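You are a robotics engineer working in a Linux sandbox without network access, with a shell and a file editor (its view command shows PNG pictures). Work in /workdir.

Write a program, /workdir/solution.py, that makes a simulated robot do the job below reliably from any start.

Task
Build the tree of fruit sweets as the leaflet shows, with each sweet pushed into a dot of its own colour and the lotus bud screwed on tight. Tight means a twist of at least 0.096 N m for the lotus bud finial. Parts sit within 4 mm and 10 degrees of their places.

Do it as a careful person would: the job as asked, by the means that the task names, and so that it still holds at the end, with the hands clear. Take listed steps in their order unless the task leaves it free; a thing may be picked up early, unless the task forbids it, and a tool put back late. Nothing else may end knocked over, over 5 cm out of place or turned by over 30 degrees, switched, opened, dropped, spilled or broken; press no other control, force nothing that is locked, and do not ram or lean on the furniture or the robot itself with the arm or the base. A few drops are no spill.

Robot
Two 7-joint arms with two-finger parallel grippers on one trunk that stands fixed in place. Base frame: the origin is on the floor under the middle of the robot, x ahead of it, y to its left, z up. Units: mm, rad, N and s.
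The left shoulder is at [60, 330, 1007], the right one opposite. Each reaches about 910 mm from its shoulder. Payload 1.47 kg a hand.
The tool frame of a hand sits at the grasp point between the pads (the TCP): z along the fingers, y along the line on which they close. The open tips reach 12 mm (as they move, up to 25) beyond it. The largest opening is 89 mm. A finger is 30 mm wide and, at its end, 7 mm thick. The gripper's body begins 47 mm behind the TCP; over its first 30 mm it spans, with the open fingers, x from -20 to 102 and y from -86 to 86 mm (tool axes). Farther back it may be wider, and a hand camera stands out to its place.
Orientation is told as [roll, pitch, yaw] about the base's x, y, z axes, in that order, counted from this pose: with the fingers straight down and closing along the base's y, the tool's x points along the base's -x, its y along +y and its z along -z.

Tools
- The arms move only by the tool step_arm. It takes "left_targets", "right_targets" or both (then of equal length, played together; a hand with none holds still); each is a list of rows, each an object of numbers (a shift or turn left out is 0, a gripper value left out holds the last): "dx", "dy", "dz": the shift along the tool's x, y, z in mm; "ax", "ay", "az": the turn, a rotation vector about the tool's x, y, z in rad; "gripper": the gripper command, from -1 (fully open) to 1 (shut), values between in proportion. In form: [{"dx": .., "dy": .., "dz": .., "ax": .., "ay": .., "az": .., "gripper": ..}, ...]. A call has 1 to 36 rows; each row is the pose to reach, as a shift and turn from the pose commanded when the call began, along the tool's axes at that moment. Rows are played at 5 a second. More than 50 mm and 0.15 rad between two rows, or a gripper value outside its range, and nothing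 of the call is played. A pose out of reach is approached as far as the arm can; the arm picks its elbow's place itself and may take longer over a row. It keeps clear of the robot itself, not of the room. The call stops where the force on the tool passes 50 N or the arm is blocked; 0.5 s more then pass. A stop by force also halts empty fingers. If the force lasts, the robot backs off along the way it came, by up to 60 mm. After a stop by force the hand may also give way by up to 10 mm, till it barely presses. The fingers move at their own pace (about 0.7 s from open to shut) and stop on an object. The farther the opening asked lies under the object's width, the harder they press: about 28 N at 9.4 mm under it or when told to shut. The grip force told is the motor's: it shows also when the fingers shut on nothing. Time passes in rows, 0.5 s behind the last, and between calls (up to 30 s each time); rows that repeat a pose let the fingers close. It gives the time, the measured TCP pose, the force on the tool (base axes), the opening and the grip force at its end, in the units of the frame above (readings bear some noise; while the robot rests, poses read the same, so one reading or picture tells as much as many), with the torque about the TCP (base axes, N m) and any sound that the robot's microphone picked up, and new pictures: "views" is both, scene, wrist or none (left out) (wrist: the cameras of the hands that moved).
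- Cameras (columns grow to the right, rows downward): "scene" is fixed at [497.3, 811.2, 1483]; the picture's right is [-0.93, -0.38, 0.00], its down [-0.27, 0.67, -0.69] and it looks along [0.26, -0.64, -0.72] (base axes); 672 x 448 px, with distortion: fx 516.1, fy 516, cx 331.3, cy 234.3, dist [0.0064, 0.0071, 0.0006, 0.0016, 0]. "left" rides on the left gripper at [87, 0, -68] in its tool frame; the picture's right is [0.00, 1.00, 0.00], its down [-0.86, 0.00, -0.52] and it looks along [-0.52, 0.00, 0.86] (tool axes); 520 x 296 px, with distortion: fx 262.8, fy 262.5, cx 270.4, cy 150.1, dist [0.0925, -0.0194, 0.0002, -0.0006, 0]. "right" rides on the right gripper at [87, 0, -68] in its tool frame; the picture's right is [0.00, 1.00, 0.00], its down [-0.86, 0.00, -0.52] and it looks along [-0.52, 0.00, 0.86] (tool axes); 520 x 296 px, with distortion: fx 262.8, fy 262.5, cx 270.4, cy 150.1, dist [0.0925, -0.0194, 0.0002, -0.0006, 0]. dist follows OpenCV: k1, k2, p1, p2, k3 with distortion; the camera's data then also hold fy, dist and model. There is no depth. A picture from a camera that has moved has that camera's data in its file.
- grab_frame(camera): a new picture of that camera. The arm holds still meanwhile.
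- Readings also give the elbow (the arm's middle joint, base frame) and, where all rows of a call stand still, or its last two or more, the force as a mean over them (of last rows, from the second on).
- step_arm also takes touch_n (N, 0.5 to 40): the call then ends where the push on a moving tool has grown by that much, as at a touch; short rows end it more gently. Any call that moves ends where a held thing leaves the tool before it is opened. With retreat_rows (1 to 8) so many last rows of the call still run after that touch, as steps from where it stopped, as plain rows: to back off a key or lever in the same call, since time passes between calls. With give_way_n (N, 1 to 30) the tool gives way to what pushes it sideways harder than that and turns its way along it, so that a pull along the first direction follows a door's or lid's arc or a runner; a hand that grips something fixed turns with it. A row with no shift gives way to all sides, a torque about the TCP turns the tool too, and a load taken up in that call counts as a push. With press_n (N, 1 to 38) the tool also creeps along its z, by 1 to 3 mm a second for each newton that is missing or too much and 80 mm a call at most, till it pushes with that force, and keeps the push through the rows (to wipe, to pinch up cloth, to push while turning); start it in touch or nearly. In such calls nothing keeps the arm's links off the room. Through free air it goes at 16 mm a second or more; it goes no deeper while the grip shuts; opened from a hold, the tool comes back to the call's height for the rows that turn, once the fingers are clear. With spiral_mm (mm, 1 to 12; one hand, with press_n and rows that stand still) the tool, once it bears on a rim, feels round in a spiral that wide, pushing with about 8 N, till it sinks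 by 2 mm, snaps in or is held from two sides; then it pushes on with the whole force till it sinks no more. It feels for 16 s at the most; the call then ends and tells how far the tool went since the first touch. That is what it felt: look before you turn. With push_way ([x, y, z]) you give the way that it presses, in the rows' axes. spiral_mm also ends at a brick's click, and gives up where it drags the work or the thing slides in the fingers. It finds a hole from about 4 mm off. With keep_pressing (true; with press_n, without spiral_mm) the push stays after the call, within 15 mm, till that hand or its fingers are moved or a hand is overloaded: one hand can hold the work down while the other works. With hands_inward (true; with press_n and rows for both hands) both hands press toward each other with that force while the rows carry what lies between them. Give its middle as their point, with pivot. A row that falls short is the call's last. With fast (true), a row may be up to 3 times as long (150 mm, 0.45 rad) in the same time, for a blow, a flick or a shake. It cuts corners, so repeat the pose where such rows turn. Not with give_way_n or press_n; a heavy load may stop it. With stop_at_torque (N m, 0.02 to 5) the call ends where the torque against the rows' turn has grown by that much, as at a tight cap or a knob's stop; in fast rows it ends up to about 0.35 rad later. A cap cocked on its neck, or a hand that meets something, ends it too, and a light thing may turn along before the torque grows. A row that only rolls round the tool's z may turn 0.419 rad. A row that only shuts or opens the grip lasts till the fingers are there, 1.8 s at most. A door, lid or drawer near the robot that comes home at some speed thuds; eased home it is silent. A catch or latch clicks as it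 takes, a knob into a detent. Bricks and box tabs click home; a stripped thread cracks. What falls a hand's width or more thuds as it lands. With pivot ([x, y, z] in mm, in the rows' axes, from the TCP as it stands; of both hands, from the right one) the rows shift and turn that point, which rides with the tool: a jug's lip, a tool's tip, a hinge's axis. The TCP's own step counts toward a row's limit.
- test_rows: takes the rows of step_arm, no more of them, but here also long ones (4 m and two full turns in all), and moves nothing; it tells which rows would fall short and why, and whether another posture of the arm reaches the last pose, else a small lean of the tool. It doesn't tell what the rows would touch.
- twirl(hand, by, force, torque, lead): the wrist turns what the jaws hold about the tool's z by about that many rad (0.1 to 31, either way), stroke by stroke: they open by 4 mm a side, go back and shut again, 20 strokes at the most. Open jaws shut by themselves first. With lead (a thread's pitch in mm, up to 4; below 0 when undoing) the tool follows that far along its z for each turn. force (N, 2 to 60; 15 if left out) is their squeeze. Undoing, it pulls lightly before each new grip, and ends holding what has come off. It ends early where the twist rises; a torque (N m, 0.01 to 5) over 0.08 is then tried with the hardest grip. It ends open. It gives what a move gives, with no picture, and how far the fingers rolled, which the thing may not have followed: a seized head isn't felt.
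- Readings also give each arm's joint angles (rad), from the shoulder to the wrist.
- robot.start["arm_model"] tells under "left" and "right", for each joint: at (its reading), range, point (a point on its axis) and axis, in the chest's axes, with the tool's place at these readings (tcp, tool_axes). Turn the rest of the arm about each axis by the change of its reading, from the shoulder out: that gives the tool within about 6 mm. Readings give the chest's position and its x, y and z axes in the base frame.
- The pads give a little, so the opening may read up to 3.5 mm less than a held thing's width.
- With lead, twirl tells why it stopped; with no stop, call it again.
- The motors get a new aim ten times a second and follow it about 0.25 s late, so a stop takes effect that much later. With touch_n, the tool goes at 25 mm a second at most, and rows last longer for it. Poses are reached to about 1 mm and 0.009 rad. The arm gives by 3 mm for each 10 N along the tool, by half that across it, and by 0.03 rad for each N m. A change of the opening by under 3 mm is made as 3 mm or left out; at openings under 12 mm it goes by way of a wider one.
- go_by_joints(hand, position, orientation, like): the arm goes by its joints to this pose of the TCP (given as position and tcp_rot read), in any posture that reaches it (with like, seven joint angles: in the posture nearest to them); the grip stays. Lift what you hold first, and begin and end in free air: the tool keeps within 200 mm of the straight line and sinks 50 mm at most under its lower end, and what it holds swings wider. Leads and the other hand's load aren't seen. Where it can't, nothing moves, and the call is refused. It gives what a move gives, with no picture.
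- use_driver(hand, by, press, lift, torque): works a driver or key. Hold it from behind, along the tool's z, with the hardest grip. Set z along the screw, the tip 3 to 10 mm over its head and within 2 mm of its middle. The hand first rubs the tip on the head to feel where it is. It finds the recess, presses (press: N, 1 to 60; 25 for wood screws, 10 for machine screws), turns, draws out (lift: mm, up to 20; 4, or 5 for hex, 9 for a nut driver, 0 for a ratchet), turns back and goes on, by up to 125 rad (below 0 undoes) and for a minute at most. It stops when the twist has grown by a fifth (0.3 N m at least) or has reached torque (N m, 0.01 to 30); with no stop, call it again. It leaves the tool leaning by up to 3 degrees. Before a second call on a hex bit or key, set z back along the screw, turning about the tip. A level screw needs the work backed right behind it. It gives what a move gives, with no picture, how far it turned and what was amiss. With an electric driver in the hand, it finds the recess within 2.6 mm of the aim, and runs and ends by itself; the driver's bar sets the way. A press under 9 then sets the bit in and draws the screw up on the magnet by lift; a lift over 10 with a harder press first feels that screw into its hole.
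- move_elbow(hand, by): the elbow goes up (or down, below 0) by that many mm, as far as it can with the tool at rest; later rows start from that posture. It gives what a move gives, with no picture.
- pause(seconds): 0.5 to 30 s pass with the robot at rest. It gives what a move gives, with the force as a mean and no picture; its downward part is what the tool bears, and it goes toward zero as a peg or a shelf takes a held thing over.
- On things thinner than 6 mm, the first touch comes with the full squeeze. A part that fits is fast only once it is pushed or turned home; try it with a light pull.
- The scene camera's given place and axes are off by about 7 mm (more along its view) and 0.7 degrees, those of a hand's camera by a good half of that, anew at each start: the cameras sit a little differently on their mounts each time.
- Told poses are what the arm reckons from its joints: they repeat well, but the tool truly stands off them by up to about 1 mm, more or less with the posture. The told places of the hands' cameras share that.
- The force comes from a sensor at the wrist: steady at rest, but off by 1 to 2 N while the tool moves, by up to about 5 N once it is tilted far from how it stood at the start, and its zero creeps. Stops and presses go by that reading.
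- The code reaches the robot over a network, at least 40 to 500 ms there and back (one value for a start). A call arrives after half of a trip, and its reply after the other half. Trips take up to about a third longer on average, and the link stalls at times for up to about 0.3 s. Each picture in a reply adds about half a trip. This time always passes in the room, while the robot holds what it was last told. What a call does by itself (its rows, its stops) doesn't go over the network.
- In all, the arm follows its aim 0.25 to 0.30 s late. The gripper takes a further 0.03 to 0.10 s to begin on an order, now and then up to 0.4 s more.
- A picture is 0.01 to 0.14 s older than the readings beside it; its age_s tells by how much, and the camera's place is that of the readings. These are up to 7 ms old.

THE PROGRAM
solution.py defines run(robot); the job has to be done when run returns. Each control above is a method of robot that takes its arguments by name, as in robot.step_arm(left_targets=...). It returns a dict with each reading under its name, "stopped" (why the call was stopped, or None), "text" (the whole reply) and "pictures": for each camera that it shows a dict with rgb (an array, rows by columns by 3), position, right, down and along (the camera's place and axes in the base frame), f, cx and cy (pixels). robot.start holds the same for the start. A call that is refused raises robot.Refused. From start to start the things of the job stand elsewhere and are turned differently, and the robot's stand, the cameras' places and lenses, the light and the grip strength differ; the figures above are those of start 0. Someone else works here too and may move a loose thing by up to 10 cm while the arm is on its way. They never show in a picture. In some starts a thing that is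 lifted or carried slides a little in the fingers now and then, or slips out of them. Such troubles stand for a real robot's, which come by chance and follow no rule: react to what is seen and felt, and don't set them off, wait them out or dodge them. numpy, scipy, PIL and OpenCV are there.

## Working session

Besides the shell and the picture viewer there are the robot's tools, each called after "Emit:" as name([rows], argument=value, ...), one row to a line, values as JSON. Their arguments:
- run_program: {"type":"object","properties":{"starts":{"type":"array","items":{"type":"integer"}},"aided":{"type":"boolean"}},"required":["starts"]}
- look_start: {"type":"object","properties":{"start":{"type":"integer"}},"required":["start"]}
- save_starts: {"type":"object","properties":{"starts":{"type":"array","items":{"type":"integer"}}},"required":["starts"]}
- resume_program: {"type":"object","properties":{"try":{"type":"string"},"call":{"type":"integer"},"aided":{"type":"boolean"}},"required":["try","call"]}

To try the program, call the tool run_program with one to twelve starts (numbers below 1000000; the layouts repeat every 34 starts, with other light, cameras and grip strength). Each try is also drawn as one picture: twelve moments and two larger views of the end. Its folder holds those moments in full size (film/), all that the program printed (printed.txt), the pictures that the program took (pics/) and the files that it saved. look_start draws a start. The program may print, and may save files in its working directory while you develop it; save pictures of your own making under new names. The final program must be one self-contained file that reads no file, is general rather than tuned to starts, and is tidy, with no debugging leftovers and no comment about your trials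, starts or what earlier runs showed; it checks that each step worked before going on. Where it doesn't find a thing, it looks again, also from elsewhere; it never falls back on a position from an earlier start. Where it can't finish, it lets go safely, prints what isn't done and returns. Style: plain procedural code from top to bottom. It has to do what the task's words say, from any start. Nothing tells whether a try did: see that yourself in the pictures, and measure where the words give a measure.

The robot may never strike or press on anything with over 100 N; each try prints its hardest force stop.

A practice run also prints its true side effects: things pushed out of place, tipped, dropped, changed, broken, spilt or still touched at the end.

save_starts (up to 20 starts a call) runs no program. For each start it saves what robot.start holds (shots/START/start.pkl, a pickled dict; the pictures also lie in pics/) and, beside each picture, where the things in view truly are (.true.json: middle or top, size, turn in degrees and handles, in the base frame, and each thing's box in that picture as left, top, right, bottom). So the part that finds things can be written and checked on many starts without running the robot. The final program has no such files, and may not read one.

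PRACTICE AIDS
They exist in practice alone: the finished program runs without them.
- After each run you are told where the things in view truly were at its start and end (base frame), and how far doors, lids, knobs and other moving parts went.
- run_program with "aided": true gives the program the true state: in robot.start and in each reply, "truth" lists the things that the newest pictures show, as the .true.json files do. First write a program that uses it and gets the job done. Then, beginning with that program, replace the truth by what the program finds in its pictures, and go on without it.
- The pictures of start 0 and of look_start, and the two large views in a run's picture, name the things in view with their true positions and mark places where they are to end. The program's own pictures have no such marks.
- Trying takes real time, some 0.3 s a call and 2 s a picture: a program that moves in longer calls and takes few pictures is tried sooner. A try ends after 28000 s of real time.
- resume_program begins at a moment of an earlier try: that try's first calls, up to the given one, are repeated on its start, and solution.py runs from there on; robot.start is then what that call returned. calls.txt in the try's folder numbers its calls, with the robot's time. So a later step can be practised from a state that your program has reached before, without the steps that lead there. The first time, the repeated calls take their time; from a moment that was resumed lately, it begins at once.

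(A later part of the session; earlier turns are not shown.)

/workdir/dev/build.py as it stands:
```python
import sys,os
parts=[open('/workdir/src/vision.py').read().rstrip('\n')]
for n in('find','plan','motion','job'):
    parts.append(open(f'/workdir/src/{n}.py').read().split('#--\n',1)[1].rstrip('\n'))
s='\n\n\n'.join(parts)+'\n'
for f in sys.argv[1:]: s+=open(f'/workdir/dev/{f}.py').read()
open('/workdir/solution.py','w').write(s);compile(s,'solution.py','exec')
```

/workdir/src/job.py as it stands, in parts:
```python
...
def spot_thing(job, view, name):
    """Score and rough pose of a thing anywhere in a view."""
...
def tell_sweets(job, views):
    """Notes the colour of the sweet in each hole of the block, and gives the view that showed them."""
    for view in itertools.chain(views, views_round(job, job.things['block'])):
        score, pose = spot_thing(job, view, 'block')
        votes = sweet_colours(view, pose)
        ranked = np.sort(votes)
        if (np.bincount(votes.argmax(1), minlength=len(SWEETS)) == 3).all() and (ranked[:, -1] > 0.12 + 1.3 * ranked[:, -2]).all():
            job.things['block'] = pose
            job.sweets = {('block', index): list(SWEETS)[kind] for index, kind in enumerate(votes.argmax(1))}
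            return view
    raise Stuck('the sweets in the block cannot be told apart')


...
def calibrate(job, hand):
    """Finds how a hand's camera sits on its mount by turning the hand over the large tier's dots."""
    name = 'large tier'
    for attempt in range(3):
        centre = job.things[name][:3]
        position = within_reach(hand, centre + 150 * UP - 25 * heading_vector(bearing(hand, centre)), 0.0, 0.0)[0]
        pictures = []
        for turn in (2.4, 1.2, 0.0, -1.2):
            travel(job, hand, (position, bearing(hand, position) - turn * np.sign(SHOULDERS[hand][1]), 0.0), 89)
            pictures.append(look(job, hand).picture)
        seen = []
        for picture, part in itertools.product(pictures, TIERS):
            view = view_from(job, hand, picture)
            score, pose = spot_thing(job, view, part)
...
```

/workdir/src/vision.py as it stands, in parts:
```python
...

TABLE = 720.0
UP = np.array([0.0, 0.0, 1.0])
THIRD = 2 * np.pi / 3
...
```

```bash
cd /workdir; awk '/#31 /,/#44 /' runs/023_start324/dev.txt | cut -c1-170; echo; awk '/#39 /,/#50 /' runs/023_start385/dev.txt | cut -c1-170; echo; awk '/#13 /,/#24 /' runs/016_start110/dev.txt | cut -c1-170
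```

```text
  #31 look left
> measured_in pedestal real 139
  = True [602.8 165.6 720. ] 33.0 err [0.8 0.6] 0.0 foot 720.0
  located pedestal [602.8 165.6 720.    0.6]
  #32 59.6 l 6 [602.1 166.2 853.7] [  -0.1    0.  -177. ] F [0.2, 0.2, 0.1] T -0.01 w 37.7 0.1  
  #33 look left
> measured_in pedestal real 144
  = True [602.5 165.3 720. ] 33.0 err [0.5 0.3] 0.0 foot 720.0
  #34 61.0 l 2 [602.3 165.  853.1] [  -0.1    0.1 -177. ] F [-0.1, 0.1, 0.1] T -0.01 w 37.7 0.0  
> stack_tier large tier real 147
  #35 63.9 l 11 [789.8 426.7 836.3] [  -0.1    8.9 -172.5] F [0.0, 0.7, 0.0] T -0.02 w 61.4 0.2  
  #36 look left
> measured_in large tier real 155
  = True [807.1 349.9 720. ] -6.5 err [0.1 0.9] -0.5 foot 720.0
  #37 66.2 l 7 [811.2 349.4 837.5] [   0.    13.9 -178.6] F [-0.1, 0.4, -0.2] T -0.02 w 61.4 0.0  
  #38 look left
> measured_in large tier real 161
  = True [807.4 349.9 720. ] -6.6 err [0.4 0.9] -0.6 foot 720.0
  #39 67.6 l 3 [811.3 350.7 816.5] [   0.    14.  -178.6] F [0.0, 0.8, 0.0] T -0.03 w 61.4 0.1  
  #40 70.4 l 11 [811.8 349.8 767.6] [   0.    13.9 -178.6] F [0.1, 0.5, -0.1] T -0.02 w 61.4 0.0 touch 
  #41 71.7 l 1 [811.6 349.7 767.4] [   0.1   13.9 -178.5] F [0.4, 0.8, -0.2] T 0.0 w 39.6 27.2  
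  #42 73.1 l 4 [811.9 349.8 787.7] [   0.1   13.9 -178.6] F [0.0, 0.6, -3.0] T -0.03 w 39.6 27.5  
  #43 78.3 l 23 [650.7 148.7 864.1] [  -0.1   13.7 -152.1] F [0.1, 0.6, -3.1] T -0.03 w 39.6 27.9  
  #44 79.9 l 5 [606.3 167.7 890.5] [  -0.1   13.7 -138.8] F [-0.6, 0.6, -2.9] T -0.03 w 39.6 27.5  

  #39 74.7 l 2 [584.1 128.6 854.4] [  0.3   0.1 130.7] F [-0.2, -0.2, -0.1] T 0.0 w 37.8 0.1  
  #40 look left
> measured_in pedestal real 173
  = True [588.2 133.  720. ] -19.0 err [ 1.2 -1. ] 0.0 foot 720.0
  #41 76.5 l 2 [588.8 132.8 853.5] [  0.1   0.2 131.9] F [-0.3, -0.1, -0.2] T 0.0 w 37.8 0.0  
> stack_tier large tier real 176
  #42 79.6 l 11 [798.4 401.5 838.8] [  -0.2   13.7 -174.4] F [0.0, 0.0, 0.0] T -0.01 w 62.0 0.0  
  #43 look left
> measured_in large tier real 183
  = True [778.8 450.5 720. ] 8.6 err [ 0.8 -0.5] -0.4 foot 720.0
  #44 82.5 l 7 [781.  451.2 837.9] [  -0.1    9.4 -170.5] F [-0.1, 0.0, 0.1] T -0.01 w 62.0 0.1  
  #45 look left
> measured_in large tier real 189
  = True [778.8 450.5 720. ] 8.7 err [ 0.8 -0.5] -0.3 foot 720.0
  #46 84.4 l 3 [781.5 451.2 815.5] [  -0.1    9.2 -170.5] F [-0.3, -0.1, 0.1] T 0.0 w 62.0 0.0  
  #47 87.4 l 11 [781.7 450.9 766.3] [  -0.1    9.1 -170.5] F [-0.3, 0.1, 0.0] T -0.01 w 62.0 0.0 touch 
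  #48 89.4 l 1 [781.6 451.  766.6] [  -0.1    9.1 -170.5] F [-0.2, -0.3, 0.2] T 0.0 w 40.2 21.1  
  #49 91.1 l 4 [781.4 451.  786.2] [  -0.1    9.1 -170.5] F [-0.2, 0.1, -3.0] T -0.01 w 40.2 20.9  
  #50 96.5 l 23 [693.9 225.7 862.7] [  0.1   9.  171.9] F [-0.4, -0.1, -3.3] T -0.02 w 40.2 20.3  

  #13 32.9 l 5 [705.1 127.3 852.8] [ -0.2   0.  176.9] F [-0.2, 0.5, 0.2] T -0.01 w 38.0 0.0  
  #14 look left
> measured_in pedestal real 72
  = True [704.7 127.7 720. ] 27.0 err [ 1.7 -0.3] -2.0 foot 720.0
  #15 34.8 l 2 [704.9 128.  853.6] [   0.1    0.  -179.8] F [0.2, -0.1, -0.2] T 0.0 w 38.0 0.1  
  #16 36.2 l 3 [704.7 127.8 831.3] [   0.1    0.  -179.8] F [0.1, 0.1, 0.1] T 0.0 w 38.0 0.0  
  #17 38.7 l 8 [705.2 127.8 798.2] [   0.1    0.  -179.8] F [0.0, 0.2, 0.2] T 0.0 w 38.0 0.1 touch 
  #18 40.1 l 1 [705.3 127.8 798.4] [  0.1   0.  179.7] F [-0.1, 0.3, 0.2] T 0.0 w 0.0 22.9  
  #19 41.5 l 1 [705.3 127.8 798.4] [  0.1   0.  179.7] F [-0.2, 0.2, 0.2] T 0.0 w 38.0 0.1  
  #20 43.2 l 4 [705.2 128.  853.5] [  0.1   0.  179.7] F [0.1, 0.3, 0.3] T 0.0 w 38.0 0.1  
> approach_peg real 92
  #21 44.4 l 2 [704.2 127.1 853.7] [  0.1   0.  179.7] F [0.2, 0.3, 0.0] T 0.0 w 38.0 0.0  
  #22 look left
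> measured_in pedestal real 96
  = False [704.7 127.7 720. ] 30.0 err [-60.3  27.7] 1.0 foot 720.0
> locate pedestal real 96
  #23 47.0 l 6 [685.5 133.7 921.5] [ -0.3  25.7 162.6] F [0.4, 0.2, 0.4] T -0.02 w 88.8 0.1  
  #24 look left
```

```bash
cd /workdir; python - <<'E'
import sys
sys.path.insert(0,'dev'); from ed import *
sub('src/job.py',"centre + 150 * UP - 25 * heading_vector","centre + (150 + 30 * attempt) * UP - 25 * heading_vector")
s=open('src/vision.py').read()
open('src/vision.py','w').write('''"""Builds the tree of fruit sweets in the leaflet's order: pedestal, three tiers each with its sweets, lotus bud.

Things are found by their colours and measured by their outlines with the hand cameras. Everything is lowered home by
feel and checked before the next step; what slips is looked for and stood up again. Units are mm, rad and N.
"""
'''+s)
sub('src/vision.py',"TABLE = 720.0\n","\n# ---- Cameras and colours\n\nTABLE = 720.0\n")
sub('src/find.py',"#--\n","#--\n# ---- The things of the job, and finding them in a view\n\n")
sub('src/plan.py',"#--\n","#--\n# ---- Planning grasps, places and routes\n\n")
sub('src/motion.py',"#--\n","#--\n# ---- Moving the hands\n\n")
sub('src/job.py',"#--\n","#--\n# ---- The steps of the job\n\n")
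E
python dev/build.py; python - <<'E'
import ast,re,collections
s=open('/workdir/solution.py').read(); t=ast.parse(s)
names=collections.Counter(re.findall(r'[A-Za-z_]\w*',s))
top=[n.name for n in t.body if isinstance(n,(ast.FunctionDef,ast.ClassDef))]+[x.id for n in t.body if isinstance(n,ast.Assign) for x in ast.walk(n.targets[0]) if isinstance(x,ast.Name)]
print('unused top',[n for n in top if names[n]<2]); print('dups',[n for n,c in collections.Counter(top).items() if c>1])
for f in ast.walk(t):
    if isinstance(f,ast.FunctionDef):
        st={x.id for x in ast.walk(f) if isinstance(x,ast.Name) and isinstance(x.ctx,ast.Store)}|{a.arg for a in f.args.args}
        ld={x.id for x in ast.walk(f) if isinstance(x,ast.Name) and isinstance(x.ctx,ast.Load)}
        u=st-ld-{'_','attempt','push'}
        if u: print(f.name,u)
print(len(s.split('\n')),'lines; longest',max(map(len,s.split('\n'))),'; >130:',sum(len(l)>130 for l in s.split('\n')))
print(re.findall(r'.*(?:open\(|truth|pickle|sleep).*',s))
E
sed -n 1,25p solution.py; md5sum solution.py; cp solution.py /workdir/dev/final1.py
```

```text
unused top ['run']
dups []
tell_sweets {'score'}
1405 lines; longest 146 ; >130: 21
[]
"""Builds the tree of fruit sweets in the leaflet's order: pedestal, three tiers each with its sweets, lotus bud.

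Things are found by their colours and measured by their outlines with the hand cameras. Everything is lowered home by
feel and checked before the next step; what slips is looked for and stood up again. Units are mm, rad and N.
"""
import contextlib
import functools
import itertools
from types import SimpleNamespace

import cv2
import numpy as np
from scipy.optimize import least_squares
from scipy.spatial.transform import Rotation


# ---- Cameras and colours

TABLE = 720.0
UP = np.array([0.0, 0.0, 1.0])
THIRD = 2 * np.pi / 3
HUES = {'purple': (-85, -8), 'pink': (-85, -1), 'red': (-1, 19), 'orange': (19, 38), 'yellow': (38, 62),
        'green': (66, 135)}
TINTS = {'purple': (0.55, 0.18, 0.53), 'pink': (1.7, 0.85, 1.15), 'red': (1.2, 0.2, 0.05), 'orange': (1.5, 0.85, 0.1),
         'yellow': (1.5, 1.2, 0.1), 'green': (0.43, 0.74, 0.12), 'grey': (1.0, 1.0, 1.0)}
63e882de75f3e49d44dbe53a9840bcc9  solution.py
```

```bash
cd /workdir; python - <<'E'
import sys
sys.path.insert(0,'dev'); from ed import *
sub('src/job.py',"""        score, pose = spot_thing(job, view, 'block')
        votes""","""        pose = spot_thing(job, view, 'block')[1]
        votes""")
E
python dev/build.py; cp solution.py dev/final1.py; md5sum solution.py
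```

```text
7b5d968cfa8cdf24b252191a696c754e  solution.py
```

Emit:
run_program(starts=[432,433,434,435,436,437,438,439,440,441,442,443], aided=false)

```text
start 432: the program ran to its end; ended at 901 s after 374 calls; force stops 0; side effects: none; picture: runs/024_start432/film.png
truly, at the start (base frame, mm): gold pedestal middle [742.0, 180.0, 752.0], turned -80.0 degrees; large leaf tier middle [805.0, 415.0, 757.0], turned -96.0 degrees; mango sweet middle [631.0, -73.0, 751.0], turned -102.0 degrees; chilli sweet middle [665.0, -125.0, 754.0], turned -102.0 degrees; mango sweet middle [570.0, -149.0, 751.0], turned -102.0 degrees; chilli sweet middle [613.0, -159.0, 754.0], turned -102.0 degrees; mango sweet middle [588.0, -63.0, 751.0], turned -102.0 degrees; chilli sweet middle [646.0, -211.0, 754.0], turned -102.0 degrees; medium leaf tier middle [831.0, -87.0, 757.0], turned -100.0 degrees; orange sweet middle [641.0, -30.0, 746.0], turned -102.0 degrees; mangosteen sweet middle [674.0, -82.0, 747.0], turned -102.0 degrees; orange sweet middle [603.0, -202.0, 746.0], turned -102.0 degrees; mangosteen sweet middle [579.0, -106.0, 747.0], turned -102.0 degrees; orange sweet middle [684.0, -39.0, 746.0], turned -102.0 degrees; mangosteen sweet middle [560.0, -192.0, 747.0], turned -102.0 degrees; small leaf tier middle [593.0, 267.0, 756.0], turned -94.0 degrees
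truly, at the end (base frame, mm): gold pedestal middle [592.0, 148.0, 752.0], turned -80.0 degrees; large leaf tier middle [592.0, 148.0, 808.0], turned -83.0 degrees; mango sweet middle [560.0, 72.0, 797.0], turned -59.0 degrees; chilli sweet middle [624.0, 223.0, 799.0], turned -77.0 degrees; mango sweet middle [674.0, 157.0, 796.0], turned -112.0 degrees; chilli sweet middle [642.0, 82.0, 799.0], turned -75.0 degrees; medium leaf tier middle [592.0, 148.0, 868.0], turned -86.0 degrees; orange sweet middle [635.0, 177.0, 851.0], turned -69.0 degrees; mangosteen sweet middle [588.0, 200.0, 852.0], turned -117.0 degrees; orange sweet middle [596.0, 95.0, 851.0], turned -79.0 degrees; mangosteen sweet middle [639.0, 124.0, 852.0], turned -91.0 degrees; small leaf tier middle [592.0, 147.0, 928.0], turned -85.0 degrees; rose apple sweet middle [578.0, 117.0, 914.0], turned -54.0 degrees; rose apple sweet middle [626.0, 150.0, 914.0], turned -74.0 degrees; rose apple sweet middle [572.0, 175.0, 914.0], turned -109.0 degrees; lotus bud finial middle [592.0, 147.0, 976.0], turned -118.0 degrees
Done: the tree is built and the bud is tight.

start 433: the program ran to its end; ended at 948 s after 368 calls; force stops 0; side effects: none; picture: runs/024_start433/film.png
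truly, at the start (base frame, mm): gold pedestal middle [787.0, 161.0, 752.0], turned -102.0 degrees; large leaf tier middle [774.0, 400.0, 756.0], turned -93.0 degrees; mango sweet middle [612.0, -100.0, 751.0], turned -92.0 degrees; chilli sweet middle [654.0, -146.0, 754.0], turned -92.0 degrees; mango sweet middle [564.0, -186.0, 751.0], turned -92.0 degrees; chilli sweet middle [608.0, -188.0, 754.0], turned -92.0 degrees; mango sweet middle [568.0, -98.0, 751.0], turned -92.0 degrees; chilli sweet middle [650.0, -234.0, 754.0], turned -92.0 degrees; medium leaf tier middle [789.0, -12.0, 757.0], turned -96.0 degrees; orange sweet middle [614.0, -56.0, 746.0], turned -92.0 degrees; mangosteen sweet middle [656.0, -102.0, 747.0], turned -92.0 degrees; orange sweet middle [606.0, -232.0, 746.0], turned -92.0 degrees; mangosteen sweet middle [566.0, -142.0, 747.0], turned -92.0 degrees; orange sweet middle [658.0, -58.0, 746.0], turned -92.0 degrees; mangosteen sweet middle [563.0, -230.0, 747.0], turned -92.0 degrees; small leaf tier middle [587.0, 341.0, 756.0], turned -101.0 degrees
truly, at the end (base frame, mm): gold pedestal middle [597.0, 116.0, 752.0], turned -100.0 degrees; large leaf tier middle [597.0, 116.0, 808.0], turned -103.0 degrees; mango sweet middle [541.0, 56.0, 797.0], turned -107.0 degrees; chilli sweet middle [652.0, 176.0, 799.0], turned -84.0 degrees; mango sweet middle [677.0, 98.0, 796.0], turned -67.0 degrees; chilli sweet middle [621.0, 38.0, 799.0], turned -71.0 degrees; medium leaf tier middle [597.0, 116.0, 868.0], turned -105.0 degrees; orange sweet middle [647.0, 129.0, 851.0], turned -72.0 degrees; mangosteen sweet middle [633.0, 78.0, 852.0], turned -76.0 degrees; orange sweet middle [582.0, 65.0, 851.0], turned -64.0 degrees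; mangosteen sweet middle [611.0, 167.0, 852.0], turned -120.0 degrees; small leaf tier middle [597.0, 116.0, 928.0], turned -107.0 degrees; rose apple sweet middle [572.0, 93.0, 914.0], turned -73.0 degrees; rose apple sweet middle [629.0, 106.0, 914.0], turned -84.0 degrees; rose apple sweet middle [589.0, 149.0, 914.0], turned -121.0 degrees; lotus bud finial middle [597.0, 116.0, 976.0], turned -162.0 degrees
Done: the tree is built and the bud is tight.

start 434: the program ran to its end; ended at 905 s after 359 calls; force stops 0; side effects: none; picture: runs/024_start434/film.png
truly, at the start (base frame, mm): gold pedestal middle [713.0, 189.0, 752.0], turned -99.0 degrees; large leaf tier middle [798.0, 441.0, 756.0], turned -83.0 degrees; mango sweet middle [620.0, -33.0, 751.0], turned -96.0 degrees; chilli sweet middle [659.0, -82.0, 754.0], turned -96.0 degrees; mango sweet middle [566.0, -116.0, 751.0], turned -96.0 degrees; chilli sweet middle [610.0, -121.0, 754.0], turned -96.0 degrees; mango sweet middle [576.0, -29.0, 751.0], turned -96.0 degrees; chilli sweet middle [649.0, -169.0, 754.0], turned -96.0 degrees; medium leaf tier middle [850.0, -35.0, 757.0], turned -70.0 degrees; orange sweet middle [624.0, 10.0, 746.0], turned -96.0 degrees; mangosteen sweet middle [663.0, -38.0, 747.0], turned -96.0 degrees; orange sweet middle [605.0, -165.0, 746.0], turned -96.0 degrees; mangosteen sweet middle [571.0, -72.0, 747.0], turned -96.0 degrees; orange sweet middle [668.0, 6.0, 746.0], turned -96.0 degrees; mangosteen sweet middle [562.0, -160.0, 747.0], turned -96.0 degrees; small leaf tier middle [598.0, 352.0, 756.0], turned -102.0 degrees
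truly, at the end (base frame, mm): large leaf tier middle [593.0, 183.0, 808.0], turned -99.0 degrees; mango sweet middle [563.0, 260.0, 797.0], turned -99.0 degrees; chilli sweet middle [512.0, 195.0, 800.0], turned -55.0 degrees; mango sweet middle [674.0, 170.0, 796.0], turned -56.0 degrees; chilli sweet middle [644.0, 247.0, 799.0], turned -85.0 degrees; mango sweet middle [542.0, 119.0, 797.0], turned -103.0 degrees; chilli sweet middle [623.0, 106.0, 799.0], turned -67.0 degrees; medium leaf tier middle [593.0, 183.0, 868.0], turned -102.0 degrees; orange sweet middle [643.0, 199.0, 851.0], turned -76.0 degrees; mangosteen sweet middle [543.0, 166.0, 852.0], turned -82.0 degrees; orange sweet middle [582.0, 131.0, 851.0], turned -53.0 degrees; mangosteen sweet middle [604.0, 234.0, 852.0], turned -123.0 degrees; orange sweet middle [553.0, 217.0, 851.0], turned -53.0 degrees; mangosteen sweet middle [632.0, 148.0, 852.0], turned -83.0 degrees; small leaf tier middle [593.0, 182.0, 928.0], turned -102.0 degrees; rose apple sweet middle [571.0, 157.0, 914.0], turned -67.0 degrees
Done: the tree is built and the bud is tight.

start 435: the program ran to its end; ended at 876 s after 347 calls; force stops 0; side effects: none; picture: runs/024_start435/film.png
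truly, at the start (base frame, mm): gold pedestal middle [724.0, 128.0, 752.0], turned -80.0 degrees; large leaf tier middle [792.0, 339.0, 757.0], turned -101.0 degrees; mango sweet middle [603.0, -45.0, 751.0], turned -92.0 degrees; chilli sweet middle [646.0, -91.0, 754.0], turned -92.0 degrees; mango sweet middle [557.0, -132.0, 751.0], turned -92.0 degrees; chilli sweet middle [601.0, -133.0, 754.0], turned -92.0 degrees; mango sweet middle [559.0, -44.0, 751.0], turned -92.0 degrees; chilli sweet middle [643.0, -179.0, 754.0], turned -92.0 degrees; medium leaf tier middle [788.0, -71.0, 757.0], turned -80.0 degrees; orange sweet middle [604.0, -1.0, 746.0], turned -92.0 degrees; mangosteen sweet middle [647.0, -47.0, 747.0], turned -92.0 degrees; orange sweet middle [599.0, -177.0, 746.0], turned -92.0 degrees; mangosteen sweet middle [558.0, -88.0, 747.0], turned -92.0 degrees; orange sweet middle [648.0, -3.0, 746.0], turned -92.0 degrees; mangosteen sweet middle [555.0, -176.0, 747.0], turned -92.0 degrees; small leaf tier middle [580.0, 355.0, 756.0], turned -87.0 degrees
truly, at the end (base frame, mm): large leaf tier middle [598.0, 168.0, 808.0], turned -81.0 degrees; mango sweet middle [568.0, 90.0, 797.0], turned -121.0 degrees; chilli sweet middle [650.0, 104.0, 799.0], turned -106.0 degrees; mango sweet middle [679.0, 180.0, 796.0], turned -62.0 degrees; chilli sweet middle [627.0, 244.0, 799.0], turned -90.0 degrees; medium leaf tier middle [598.0, 168.0, 868.0], turned -84.0 degrees; orange sweet middle [640.0, 199.0, 851.0], turned -62.0 degrees; mangosteen sweet middle [646.0, 146.0, 852.0], turned -74.0 degrees; orange sweet middle [604.0, 115.0, 851.0], turned -93.0 degrees; small leaf tier middle [598.0, 168.0, 928.0], turned -85.0 degrees; rose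 apple sweet middle [584.0, 137.0, 914.0], turned -51.0 degrees; rose apple sweet middle [632.0, 170.0, 914.0], turned -65.0 degrees; rose apple sweet middle [578.0, 195.0, 914.0], turned -102.0 degrees; lotus bud finial middle [598.0, 168.0, 976.0], turned -157.0 degrees
Done: the tree is built and the bud is tight.

start 436: the program ran to its end; ended at 837 s after 359 calls; force stops 0; side effects: none; picture: runs/024_start436/film.png
truly, at the start (base frame, mm): gold pedestal middle [731.0, 120.0, 752.0], turned -114.0 degrees; large leaf tier middle [806.0, 382.0, 756.0], turned -84.0 degrees; mango sweet middle [625.0, -79.0, 751.0], turned -84.0 degrees; chilli sweet middle [674.0, -119.0, 754.0], turned -84.0 degrees; mango sweet middle [591.0, -171.0, 751.0], turned -84.0 degrees; chilli sweet middle [634.0, -167.0, 754.0], turned -84.0 degrees; mango sweet middle [582.0, -84.0, 751.0], turned -84.0 degrees; chilli sweet middle [683.0, -206.0, 754.0], turned -84.0 degrees; medium leaf tier middle [794.0, -91.0, 757.0], turned -92.0 degrees; orange sweet middle [621.0, -36.0, 746.0], turned -84.0 degrees; mangosteen sweet middle [669.0, -75.0, 747.0], turned -84.0 degrees; orange sweet middle [639.0, -211.0, 746.0], turned -84.0 degrees; mangosteen sweet middle [586.0, -128.0, 747.0], turned -84.0 degrees; orange sweet middle [665.0, -31.0, 746.0], turned -84.0 degrees; mangosteen sweet middle [595.0, -215.0, 747.0], turned -84.0 degrees; small leaf tier middle [596.0, 308.0, 756.0], turned -102.0 degrees
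truly, at the end (base frame, mm): large leaf tier middle [603.0, 135.0, 808.0], turned -117.0 degrees; mango sweet middle [677.0, 98.0, 796.0], turned -115.0 degrees; chilli sweet middle [672.0, 180.0, 799.0], turned -74.0 degrees; mango sweet middle [535.0, 90.0, 796.0], turned -55.0 degrees; chilli sweet middle [608.0, 53.0, 799.0], turned -69.0 degrees; mango sweet middle [599.0, 216.0, 797.0], turned -26.0 degrees; chilli sweet middle [530.0, 172.0, 800.0], turned -51.0 degrees; medium leaf tier middle [603.0, 135.0, 868.0], turned -120.0 degrees; orange sweet middle [656.0, 135.0, 851.0], turned -70.0 degrees; mangosteen sweet middle [630.0, 90.0, 852.0], turned -85.0 degrees; orange sweet middle [577.0, 89.0, 851.0], turned -63.0 degrees; mangosteen sweet middle [629.0, 181.0, 852.0], turned -23.0 degrees; mangosteen sweet middle [551.0, 135.0, 852.0], turned -66.0 degrees; small leaf tier middle [603.0, 135.0, 928.0], turned -119.0 degrees; rose apple sweet middle [575.0, 118.0, 914.0], turned -61.0 degrees; rose apple sweet middle [603.0, 169.0, 914.0], turned -122.0 degrees
Done: the tree is built and the bud is tight.

start 437: the program ran to its end; ended at 851 s after 349 calls; force stops 0; side effects: none; picture: runs/024_start437/film.png
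truly, at the start (base frame, mm): gold pedestal middle [698.0, 128.0, 752.0], turned -77.0 degrees; large leaf tier middle [779.0, 355.0, 757.0], turned -98.0 degrees; mango sweet middle [630.0, -52.0, 751.0], turned -98.0 degrees; chilli sweet middle [667.0, -102.0, 754.0], turned -98.0 degrees; mango sweet middle [574.0, -133.0, 751.0], turned -98.0 degrees; chilli sweet middle [617.0, -139.0, 754.0], turned -98.0 degrees; mango sweet middle [586.0, -46.0, 751.0], turned -98.0 degrees; chilli sweet middle [655.0, -189.0, 754.0], turned -98.0 degrees; medium leaf tier middle [817.0, -41.0, 757.0], turned -90.0 degrees; orange sweet middle [636.0, -9.0, 746.0], turned -98.0 degrees; mangosteen sweet middle [673.0, -58.0, 747.0], turned -98.0 degrees; orange sweet middle [611.0, -183.0, 746.0], turned -98.0 degrees; mangosteen sweet middle [580.0, -90.0, 747.0], turned -98.0 degrees; orange sweet middle [679.0, -15.0, 746.0], turned -98.0 degrees; mangosteen sweet middle [568.0, -177.0, 747.0], turned -98.0 degrees; small leaf tier middle [587.0, 332.0, 756.0], turned -92.0 degrees
truly, at the end (base frame, mm): large leaf tier middle [618.0, 168.0, 808.0], turned -78.0 degrees; mango sweet middle [564.0, 229.0, 797.0], turned -105.0 degrees; chilli sweet middle [673.0, 106.0, 799.0], turned -103.0 degrees; mango sweet middle [699.0, 185.0, 796.0], turned -56.0 degrees; chilli sweet middle [644.0, 246.0, 799.0], turned -87.0 degrees; mango sweet middle [593.0, 90.0, 797.0], turned -109.0 degrees; chilli sweet middle [538.0, 151.0, 800.0], turned -62.0 degrees; medium leaf tier middle [618.0, 168.0, 868.0], turned -81.0 degrees; orange sweet middle [660.0, 201.0, 851.0], turned -63.0 degrees; mangosteen sweet middle [577.0, 135.0, 852.0], turned -89.0 degrees; orange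 sweet middle [569.0, 187.0, 851.0], turned -80.0 degrees; mangosteen sweet middle [668.0, 149.0, 852.0], turned -81.0 degrees; orange sweet middle [627.0, 116.0, 851.0], turned -90.0 degrees; mangosteen sweet middle [610.0, 220.0, 852.0], turned -114.0 degrees; small leaf tier middle [618.0, 168.0, 928.0], turned -81.0 degrees; rose apple sweet middle [606.0, 136.0, 914.0], turned -50.0 degrees
Done: the tree is built and the bud is tight.

start 438: the program ran to its end; ended at 715 s after 307 calls; force stops 0; side effects: none; picture: runs/024_start438/film.png
truly, at the start (base frame, mm): gold pedestal middle [767.0, 173.0, 752.0], turned -68.0 degrees; large leaf tier middle [782.0, 388.0, 756.0], turned -87.0 degrees; mango sweet middle [627.0, -56.0, 751.0], turned -98.0 degrees; chilli sweet middle [665.0, -106.0, 754.0], turned -98.0 degrees; mango sweet middle [571.0, -137.0, 751.0], turned -98.0 degrees; chilli sweet middle [615.0, -144.0, 754.0], turned -98.0 degrees; mango sweet middle [584.0, -50.0, 751.0], turned -98.0 degrees; chilli sweet middle [652.0, -193.0, 754.0], turned -98.0 degrees; medium leaf tier middle [824.0, -68.0, 757.0], turned -62.0 degrees; orange sweet middle [634.0, -13.0, 746.0], turned -98.0 degrees; mangosteen sweet middle [671.0, -63.0, 747.0], turned -98.0 degrees; orange sweet middle [609.0, -187.0, 746.0], turned -98.0 degrees; mangosteen sweet middle [578.0, -94.0, 747.0], turned -98.0 degrees; orange sweet middle [677.0, -19.0, 746.0], turned -98.0 degrees; mangosteen sweet middle [565.0, -181.0, 747.0], turned -98.0 degrees; small leaf tier middle [588.0, 333.0, 756.0], turned -94.0 degrees
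truly, at the end (base frame, mm): gold pedestal middle [603.0, 173.0, 752.0], turned -62.0 degrees; large leaf tier middle [602.0, 173.0, 808.0], turned -62.0 degrees; mango sweet middle [675.0, 211.0, 796.0], turned -109.0 degrees; chilli sweet middle [672.0, 129.0, 799.0], turned -97.0 degrees; mango sweet middle [600.0, 92.0, 797.0], turned -108.0 degrees; mango sweet middle [533.0, 216.0, 797.0], turned -54.0 degrees; chilli sweet middle [531.0, 134.0, 800.0], turned -59.0 degrees; medium leaf tier middle [603.0, 173.0, 868.0], turned -63.0 degrees; orange sweet middle [631.0, 217.0, 851.0], turned -47.0 degrees; mangosteen sweet middle [575.0, 128.0, 852.0], turned -93.0 degrees; orange sweet middle [550.0, 175.0, 852.0], turned -80.0 degrees; mangosteen sweet middle [655.0, 170.0, 852.0], turned -72.0 degrees; orange sweet middle [628.0, 126.0, 851.0], turned -73.0 degrees; mangosteen sweet middle [578.0, 219.0, 852.0], turned -99.0 degrees; small leaf tier middle [588.0, 333.0, 756.0], turned -94.0 degrees; rose apple sweet middle [658.0, -150.0, 749.0], turned -98.0 degrees
Not done: the mangosteen has fallen out of sight. Missing from the tree: small tier, the tightened bud and 4 sweets.

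start 439: the program ran to its end; ended at 882 s after 356 calls; force stops 0; side effects: none; picture: runs/024_start439/film.png
truly, at the start (base frame, mm): gold pedestal middle [761.0, 152.0, 752.0], turned -85.0 degrees; large leaf tier middle [795.0, 380.0, 756.0], turned -80.0 degrees; mango sweet middle [597.0, 53.0, 751.0], turned -92.0 degrees; chilli sweet middle [640.0, 8.0, 754.0], turned -92.0 degrees; mango sweet middle [550.0, -33.0, 751.0], turned -92.0 degrees; chilli sweet middle [594.0, -35.0, 754.0], turned -92.0 degrees; mango sweet middle [553.0, 55.0, 751.0], turned -92.0 degrees; chilli sweet middle [637.0, -80.0, 754.0], turned -92.0 degrees; medium leaf tier middle [801.0, -58.0, 757.0], turned -82.0 degrees; orange sweet middle [599.0, 97.0, 746.0], turned -92.0 degrees; mangosteen sweet middle [641.0, 52.0, 747.0], turned -92.0 degrees; orange sweet middle [593.0, -79.0, 746.0], turned -92.0 degrees; mangosteen sweet middle [552.0, 11.0, 747.0], turned -92.0 degrees; orange sweet middle [643.0, 96.0, 746.0], turned -92.0 degrees; mangosteen sweet middle [549.0, -77.0, 747.0], turned -92.0 degrees; small leaf tier middle [605.0, 290.0, 756.0], turned -101.0 degrees
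truly, at the end (base frame, mm): gold pedestal middle [587.0, 273.0, 752.0], turned -82.0 degrees; large leaf tier middle [587.0, 273.0, 808.0], turned -85.0 degrees; chilli sweet middle [622.0, 347.0, 799.0], turned -83.0 degrees; mango sweet middle [669.0, 280.0, 796.0], turned -50.0 degrees; chilli sweet middle [634.0, 206.0, 799.0], turned -92.0 degrees; mango sweet middle [552.0, 200.0, 797.0], turned -58.0 degrees; chilli sweet middle [505.0, 267.0, 800.0], turned -62.0 degrees; medium leaf tier middle [587.0, 273.0, 868.0], turned -88.0 degrees; orange sweet middle [541.0, 298.0, 851.0], turned -84.0 degrees; mangosteen sweet middle [543.0, 246.0, 852.0], turned -62.0 degrees; orange sweet middle [632.0, 301.0, 851.0], turned -55.0 degrees; mangosteen sweet middle [634.0, 249.0, 852.0], turned -75.0 degrees; orange sweet middle [589.0, 221.0, 851.0], turned -92.0 degrees; small leaf tier middle [587.0, 274.0, 928.0], turned -88.0 degrees; rose apple sweet middle [571.0, 244.0, 914.0], turned -1.0 degrees; rose apple sweet middle [622.0, 275.0, 914.0], turned -75.0 degrees
Done: the tree is built and the bud is tight.

start 440: the program ran to its end; ended at 935 s after 354 calls; force stops 0; side effects: none; picture: runs/024_start440/film.png
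truly, at the start (base frame, mm): gold pedestal middle [713.0, 169.0, 752.0], turned -72.0 degrees; large leaf tier middle [791.0, 403.0, 757.0], turned -102.0 degrees; mango sweet middle [629.0, -82.0, 751.0], turned -95.0 degrees; chilli sweet middle [669.0, -129.0, 754.0], turned -95.0 degrees; mango sweet middle [578.0, -165.0, 751.0], turned -95.0 degrees; chilli sweet middle [622.0, -169.0, 754.0], turned -95.0 degrees; mango sweet middle [586.0, -78.0, 751.0], turned -95.0 degrees; chilli sweet middle [662.0, -217.0, 754.0], turned -95.0 degrees; medium leaf tier middle [795.0, -63.0, 757.0], turned -86.0 degrees; orange sweet middle [633.0, -38.0, 746.0], turned -95.0 degrees; mangosteen sweet middle [673.0, -85.0, 747.0], turned -95.0 degrees; orange sweet middle [618.0, -213.0, 746.0], turned -95.0 degrees; mangosteen sweet middle [582.0, -122.0, 747.0], turned -95.0 degrees; orange sweet middle [677.0, -41.0, 746.0], turned -95.0 degrees; mangosteen sweet middle [574.0, -209.0, 747.0], turned -95.0 degrees; small leaf tier middle [584.0, 323.0, 756.0], turned -94.0 degrees
truly, at the end (base frame, mm): gold pedestal middle [608.0, 142.0, 752.0], turned -70.0 degrees; large leaf tier middle [608.0, 142.0, 808.0], turned -73.0 degrees; mango sweet middle [548.0, 197.0, 797.0], turned -113.0 degrees; chilli sweet middle [530.0, 118.0, 800.0], turned -65.0 degrees; mango sweet middle [590.0, 62.0, 797.0], turned -115.0 degrees; chilli sweet middle [626.0, 221.0, 799.0], turned -76.0 degrees; mango sweet middle [687.0, 165.0, 796.0], turned -32.0 degrees; chilli sweet middle [669.0, 86.0, 799.0], turned -74.0 degrees; medium leaf tier middle [608.0, 142.0, 868.0], turned -76.0 degrees; orange sweet middle [646.0, 178.0, 851.0], turned -48.0 degrees; orange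 sweet middle [558.0, 156.0, 851.0], turned -87.0 degrees; mangosteen sweet middle [659.0, 127.0, 852.0], turned -77.0 degrees; orange sweet middle [622.0, 91.0, 851.0], turned -124.0 degrees; mangosteen sweet middle [571.0, 105.0, 852.0], turned -76.0 degrees; small leaf tier middle [608.0, 142.0, 928.0], turned -76.0 degrees; rose apple sweet middle [599.0, 109.0, 914.0], turned -36.0 degrees
Done: the tree is built and the bud is tight.

start 441: the program ran to its end; ended at 885 s after 360 calls; force stops 0; side effects: none; picture: runs/024_start441/film.png
truly, at the start (base frame, mm): gold pedestal middle [712.0, 144.0, 752.0], turned -75.0 degrees; large leaf tier middle [787.0, 363.0, 756.0], turned -81.0 degrees; mango sweet middle [634.0, -80.0, 751.0], turned -96.0 degrees; chilli sweet middle [673.0, -128.0, 754.0], turned -96.0 degrees; mango sweet middle [581.0, -163.0, 751.0], turned -96.0 degrees; chilli sweet middle [625.0, -168.0, 754.0], turned -96.0 degrees; mango sweet middle [590.0, -75.0, 751.0], turned -96.0 degrees; chilli sweet middle [664.0, -216.0, 754.0], turned -96.0 degrees; medium leaf tier middle [805.0, -41.0, 757.0], turned -103.0 degrees; orange sweet middle [639.0, -36.0, 746.0], turned -96.0 degrees; mangosteen sweet middle [678.0, -85.0, 747.0], turned -96.0 degrees; orange sweet middle [620.0, -211.0, 746.0], turned -96.0 degrees; mangosteen sweet middle [586.0, -119.0, 747.0], turned -96.0 degrees; orange sweet middle [682.0, -41.0, 746.0], turned -96.0 degrees; mangosteen sweet middle [577.0, -207.0, 747.0], turned -96.0 degrees; small leaf tier middle [595.0, 326.0, 756.0], turned -97.0 degrees
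truly, at the end (base frame, mm): gold pedestal middle [607.0, 148.0, 752.0], turned -73.0 degrees; large leaf tier middle [607.0, 148.0, 808.0], turned -76.0 degrees; mango sweet middle [551.0, 207.0, 797.0], turned -96.0 degrees; chilli sweet middle [528.0, 129.0, 800.0], turned -57.0 degrees; mango sweet middle [585.0, 70.0, 797.0], turned -107.0 degrees; chilli sweet middle [630.0, 227.0, 799.0], turned -82.0 degrees; mango sweet middle [687.0, 168.0, 796.0], turned -63.0 degrees; chilli sweet middle [664.0, 90.0, 799.0], turned -76.0 degrees; medium leaf tier middle [607.0, 148.0, 868.0], turned -79.0 degrees; orange sweet middle [647.0, 183.0, 851.0], turned -69.0 degrees; orange sweet middle [557.0, 165.0, 851.0], turned -95.0 degrees; mangosteen sweet middle [657.0, 131.0, 852.0], turned -81.0 degrees; orange sweet middle [618.0, 96.0, 851.0], turned -122.0 degrees; mangosteen sweet middle [568.0, 114.0, 852.0], turned -76.0 degrees; small leaf tier middle [607.0, 148.0, 928.0], turned -79.0 degrees; rose apple sweet middle [596.0, 117.0, 914.0], turned -43.0 degrees
Done: the tree is built and the bud is tight.

start 442: the program ran to its end; ended at 870 s after 356 calls; force stops 0; side effects: none; picture: runs/024_start442/film.png
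truly, at the start (base frame, mm): gold pedestal middle [762.0, 177.0, 752.0], turned -78.0 degrees; large leaf tier middle [779.0, 398.0, 756.0], turned -90.0 degrees; mango sweet middle [623.0, -17.0, 751.0], turned -88.0 degrees; chilli sweet middle [668.0, -60.0, 754.0], turned -88.0 degrees; mango sweet middle [581.0, -107.0, 751.0], turned -88.0 degrees; chilli sweet middle [625.0, -105.0, 754.0], turned -88.0 degrees; mango sweet middle [579.0, -19.0, 751.0], turned -88.0 degrees; chilli sweet middle [671.0, -148.0, 754.0], turned -88.0 degrees; medium leaf tier middle [808.0, -13.0, 757.0], turned -101.0 degrees; orange sweet middle [622.0, 27.0, 746.0], turned -88.0 degrees; mangosteen sweet middle [667.0, -16.0, 747.0], turned -88.0 degrees; orange sweet middle [627.0, -149.0, 746.0], turned -88.0 degrees; mangosteen sweet middle [580.0, -63.0, 747.0], turned -88.0 degrees; orange sweet middle [666.0, 28.0, 746.0], turned -88.0 degrees; mangosteen sweet middle [583.0, -151.0, 747.0], turned -88.0 degrees; small leaf tier middle [589.0, 361.0, 756.0], turned -95.0 degrees
truly, at the end (base frame, mm): gold pedestal middle [627.0, 203.0, 752.0], turned -77.0 degrees; large leaf tier middle [627.0, 203.0, 808.0], turned -80.0 degrees; mango sweet middle [600.0, 126.0, 797.0], turned -115.0 degrees; chilli sweet middle [681.0, 141.0, 799.0], turned -101.0 degrees; mango sweet middle [709.0, 218.0, 796.0], turned -54.0 degrees; chilli sweet middle [655.0, 280.0, 799.0], turned -84.0 degrees; mango sweet middle [574.0, 265.0, 797.0], turned -22.0 degrees; medium leaf tier middle [627.0, 204.0, 868.0], turned -82.0 degrees; orange sweet middle [669.0, 236.0, 851.0], turned -54.0 degrees; mangosteen sweet middle [621.0, 256.0, 852.0], turned -91.0 degrees; orange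 sweet middle [579.0, 223.0, 851.0], turned -68.0 degrees; mangosteen sweet middle [676.0, 184.0, 852.0], turned -68.0 degrees; orange sweet middle [634.0, 151.0, 851.0], turned -115.0 degrees; mangosteen sweet middle [586.0, 172.0, 852.0], turned -38.0 degrees; small leaf tier middle [628.0, 203.0, 928.0], turned -83.0 degrees; rose apple sweet middle [614.0, 172.0, 914.0], turned 13.0 degrees
Done: the tree is built and the bud is tight.

start 443: the program ran to its end; ended at 906 s after 360 calls; force stops 0; side effects: none; picture: runs/024_start443/film.png
truly, at the start (base frame, mm): gold pedestal middle [747.0, 145.0, 752.0], turned -119.0 degrees; large leaf tier middle [795.0, 374.0, 756.0], turned -83.0 degrees; mango sweet middle [618.0, -97.0, 751.0], turned -94.0 degrees; chilli sweet middle [659.0, -143.0, 754.0], turned -94.0 degrees; mango sweet middle [568.0, -182.0, 751.0], turned -94.0 degrees; chilli sweet middle [612.0, -184.0, 754.0], turned -94.0 degrees; mango sweet middle [574.0, -94.0, 751.0], turned -94.0 degrees; chilli sweet middle [653.0, -231.0, 754.0], turned -94.0 degrees; medium leaf tier middle [852.0, -58.0, 757.0], turned -89.0 degrees; orange sweet middle [620.0, -53.0, 746.0], turned -94.0 degrees; mangosteen sweet middle [661.0, -100.0, 747.0], turned -94.0 degrees; orange sweet middle [609.0, -228.0, 746.0], turned -94.0 degrees; mangosteen sweet middle [571.0, -138.0, 747.0], turned -94.0 degrees; orange sweet middle [664.0, -56.0, 746.0], turned -94.0 degrees; mangosteen sweet middle [565.0, -226.0, 747.0], turned -94.0 degrees; small leaf tier middle [617.0, 318.0, 756.0], turned -90.0 degrees
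truly, at the end (base frame, mm): gold pedestal middle [595.0, 119.0, 752.0], turned -120.0 degrees; large leaf tier middle [595.0, 119.0, 808.0], turned -123.0 degrees; mango sweet middle [664.0, 75.0, 796.0], turned -114.0 degrees; chilli sweet middle [591.0, 37.0, 799.0], turned -70.0 degrees; mango sweet middle [522.0, 82.0, 797.0], turned -98.0 degrees; chilli sweet middle [668.0, 157.0, 799.0], turned -86.0 degrees; mango sweet middle [598.0, 201.0, 797.0], turned -26.0 degrees; chilli sweet middle [526.0, 163.0, 800.0], turned -58.0 degrees; medium leaf tier middle [595.0, 119.0, 868.0], turned -126.0 degrees; orange sweet middle [647.0, 114.0, 851.0], turned -81.0 degrees; mangosteen sweet middle [542.0, 125.0, 852.0], turned -92.0 degrees; orange sweet middle [564.0, 77.0, 851.0], turned -70.0 degrees; mangosteen sweet middle [625.0, 162.0, 852.0], turned -25.0 degrees; orange sweet middle [573.0, 167.0, 851.0], turned -62.0 degrees; mangosteen sweet middle [616.0, 71.0, 852.0], turned -81.0 degrees; small leaf tier middle [595.0, 119.0, 928.0], turned -125.0 degrees
Done: the tree is built and the bud is tight.
```

```bash
cd /workdir; ls runs/024_start438/pics | tail -42 | tr '\n' ' '; echo; sed -n '255,310p' runs/024_start438/calls.txt | cut -c1-200
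```

```text
272_left.json 272_left.png 274_left.json 274_left.png 281_left.json 281_left.png 287_left.json 287_left.png 291_right.json 291_right.png 300_right.json 300_right.png 305_right.json 305_right.png 307_right.json 307_right.png 315_right.json 315_right.png 320_right.json 320_right.png 324_left.json 324_left.png 326_left.json 326_left.png 328_left.json 328_left.png 333_right.json 333_right.png 335_right.json 335_right.png 338_right.json 338_right.png 339_scene.json 339_scene.png 343_left.json 343_left.png 345_left.json 345_left.png 347_left.json 347_left.png 351_right.json 351_right.png 
255 595.0 s step_arm
256 595.5 s grab_frame
257 597.4 s step_arm
258 602.8 s step_arm
259 604.2 s step_arm
260 606.0 s step_arm
261 606.4 s grab_frame
262 610.5 s step_arm
263 611.0 s grab_frame
264 612.8 s step_arm
265 615.6 s step_arm
266 617.0 s step_arm
267 618.8 s step_arm
268 624.6 s step_arm
269 628.7 s step_arm
270 629.2 s grab_frame
271 631.0 s step_arm
272 636.3 s step_arm
273 638.1 s step_arm
274 639.9 s step_arm
275 640.3 s grab_frame
276 645.4 s step_arm
277 647.9 s go_by_joints
278 651.3 s step_arm
279 651.7 s grab_frame
280 655.4 s step_arm
281 655.8 s grab_frame
282 661.2 s step_arm
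283 661.7 s grab_frame
284 665.5 s step_arm
285 669.0 s go_by_joints
286 671.4 s step_arm
287 671.8 s grab_frame
288 676.3 s step_arm
289 676.7 s grab_frame
290 682.6 s step_arm
291 684.1 s step_arm
292 684.6 s grab_frame
293 685.3 s grab_frame
294 687.8 s step_arm
295 690.4 s go_by_joints
296 692.8 s step_arm
297 693.2 s grab_frame
298 696.0 s step_arm
299 696.5 s grab_frame
300 699.1 s step_arm
301 699.6 s grab_frame
302 703.6 s step_arm
303 705.8 s go_by_joints
304 708.9 s step_arm
305 709.4 s grab_frame
306 712.8 s step_arm
307 714.8 s go_by_joints
```

```bash
cd /workdir; python - <<'E'
import cv2,numpy as np
n='300_right 305_right 307_right 315_right 320_right 324_left 326_left 328_left 333_right'.split()
ims=[]
for k in n:
    im=cv2.resize(cv2.imread(f'runs/024_start438/pics/{k}.png'),None,fx=1.25,fy=1.25,interpolation=cv2.INTER_CUBIC); cv2.putText(im,k,(3,14),0,0.5,(0,255,255),1); ims.append(im)
cv2.imwrite('v/a.png',np.vstack([np.hstack(ims[k:k+3]) for k in (0,3,6)]))
E
cat runs/024_start438/pics/320_right.json | head -c 700
```

```text
{"position": [636.3, 181.8, 1008.7], "right": [0.6644, -0.7474, 0.0004], "down": [-0.6677, -0.5933, 0.4496], "along": [-0.3358, -0.299, -0.8932], "f": 262.8, "cx": 270.4, "cy": 150.1, "fy": 262.5, "dist": [0.0925, -0.0194, 0.0002, -0.0006, 0], "model": "radial", "age_s": 0.032}
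```

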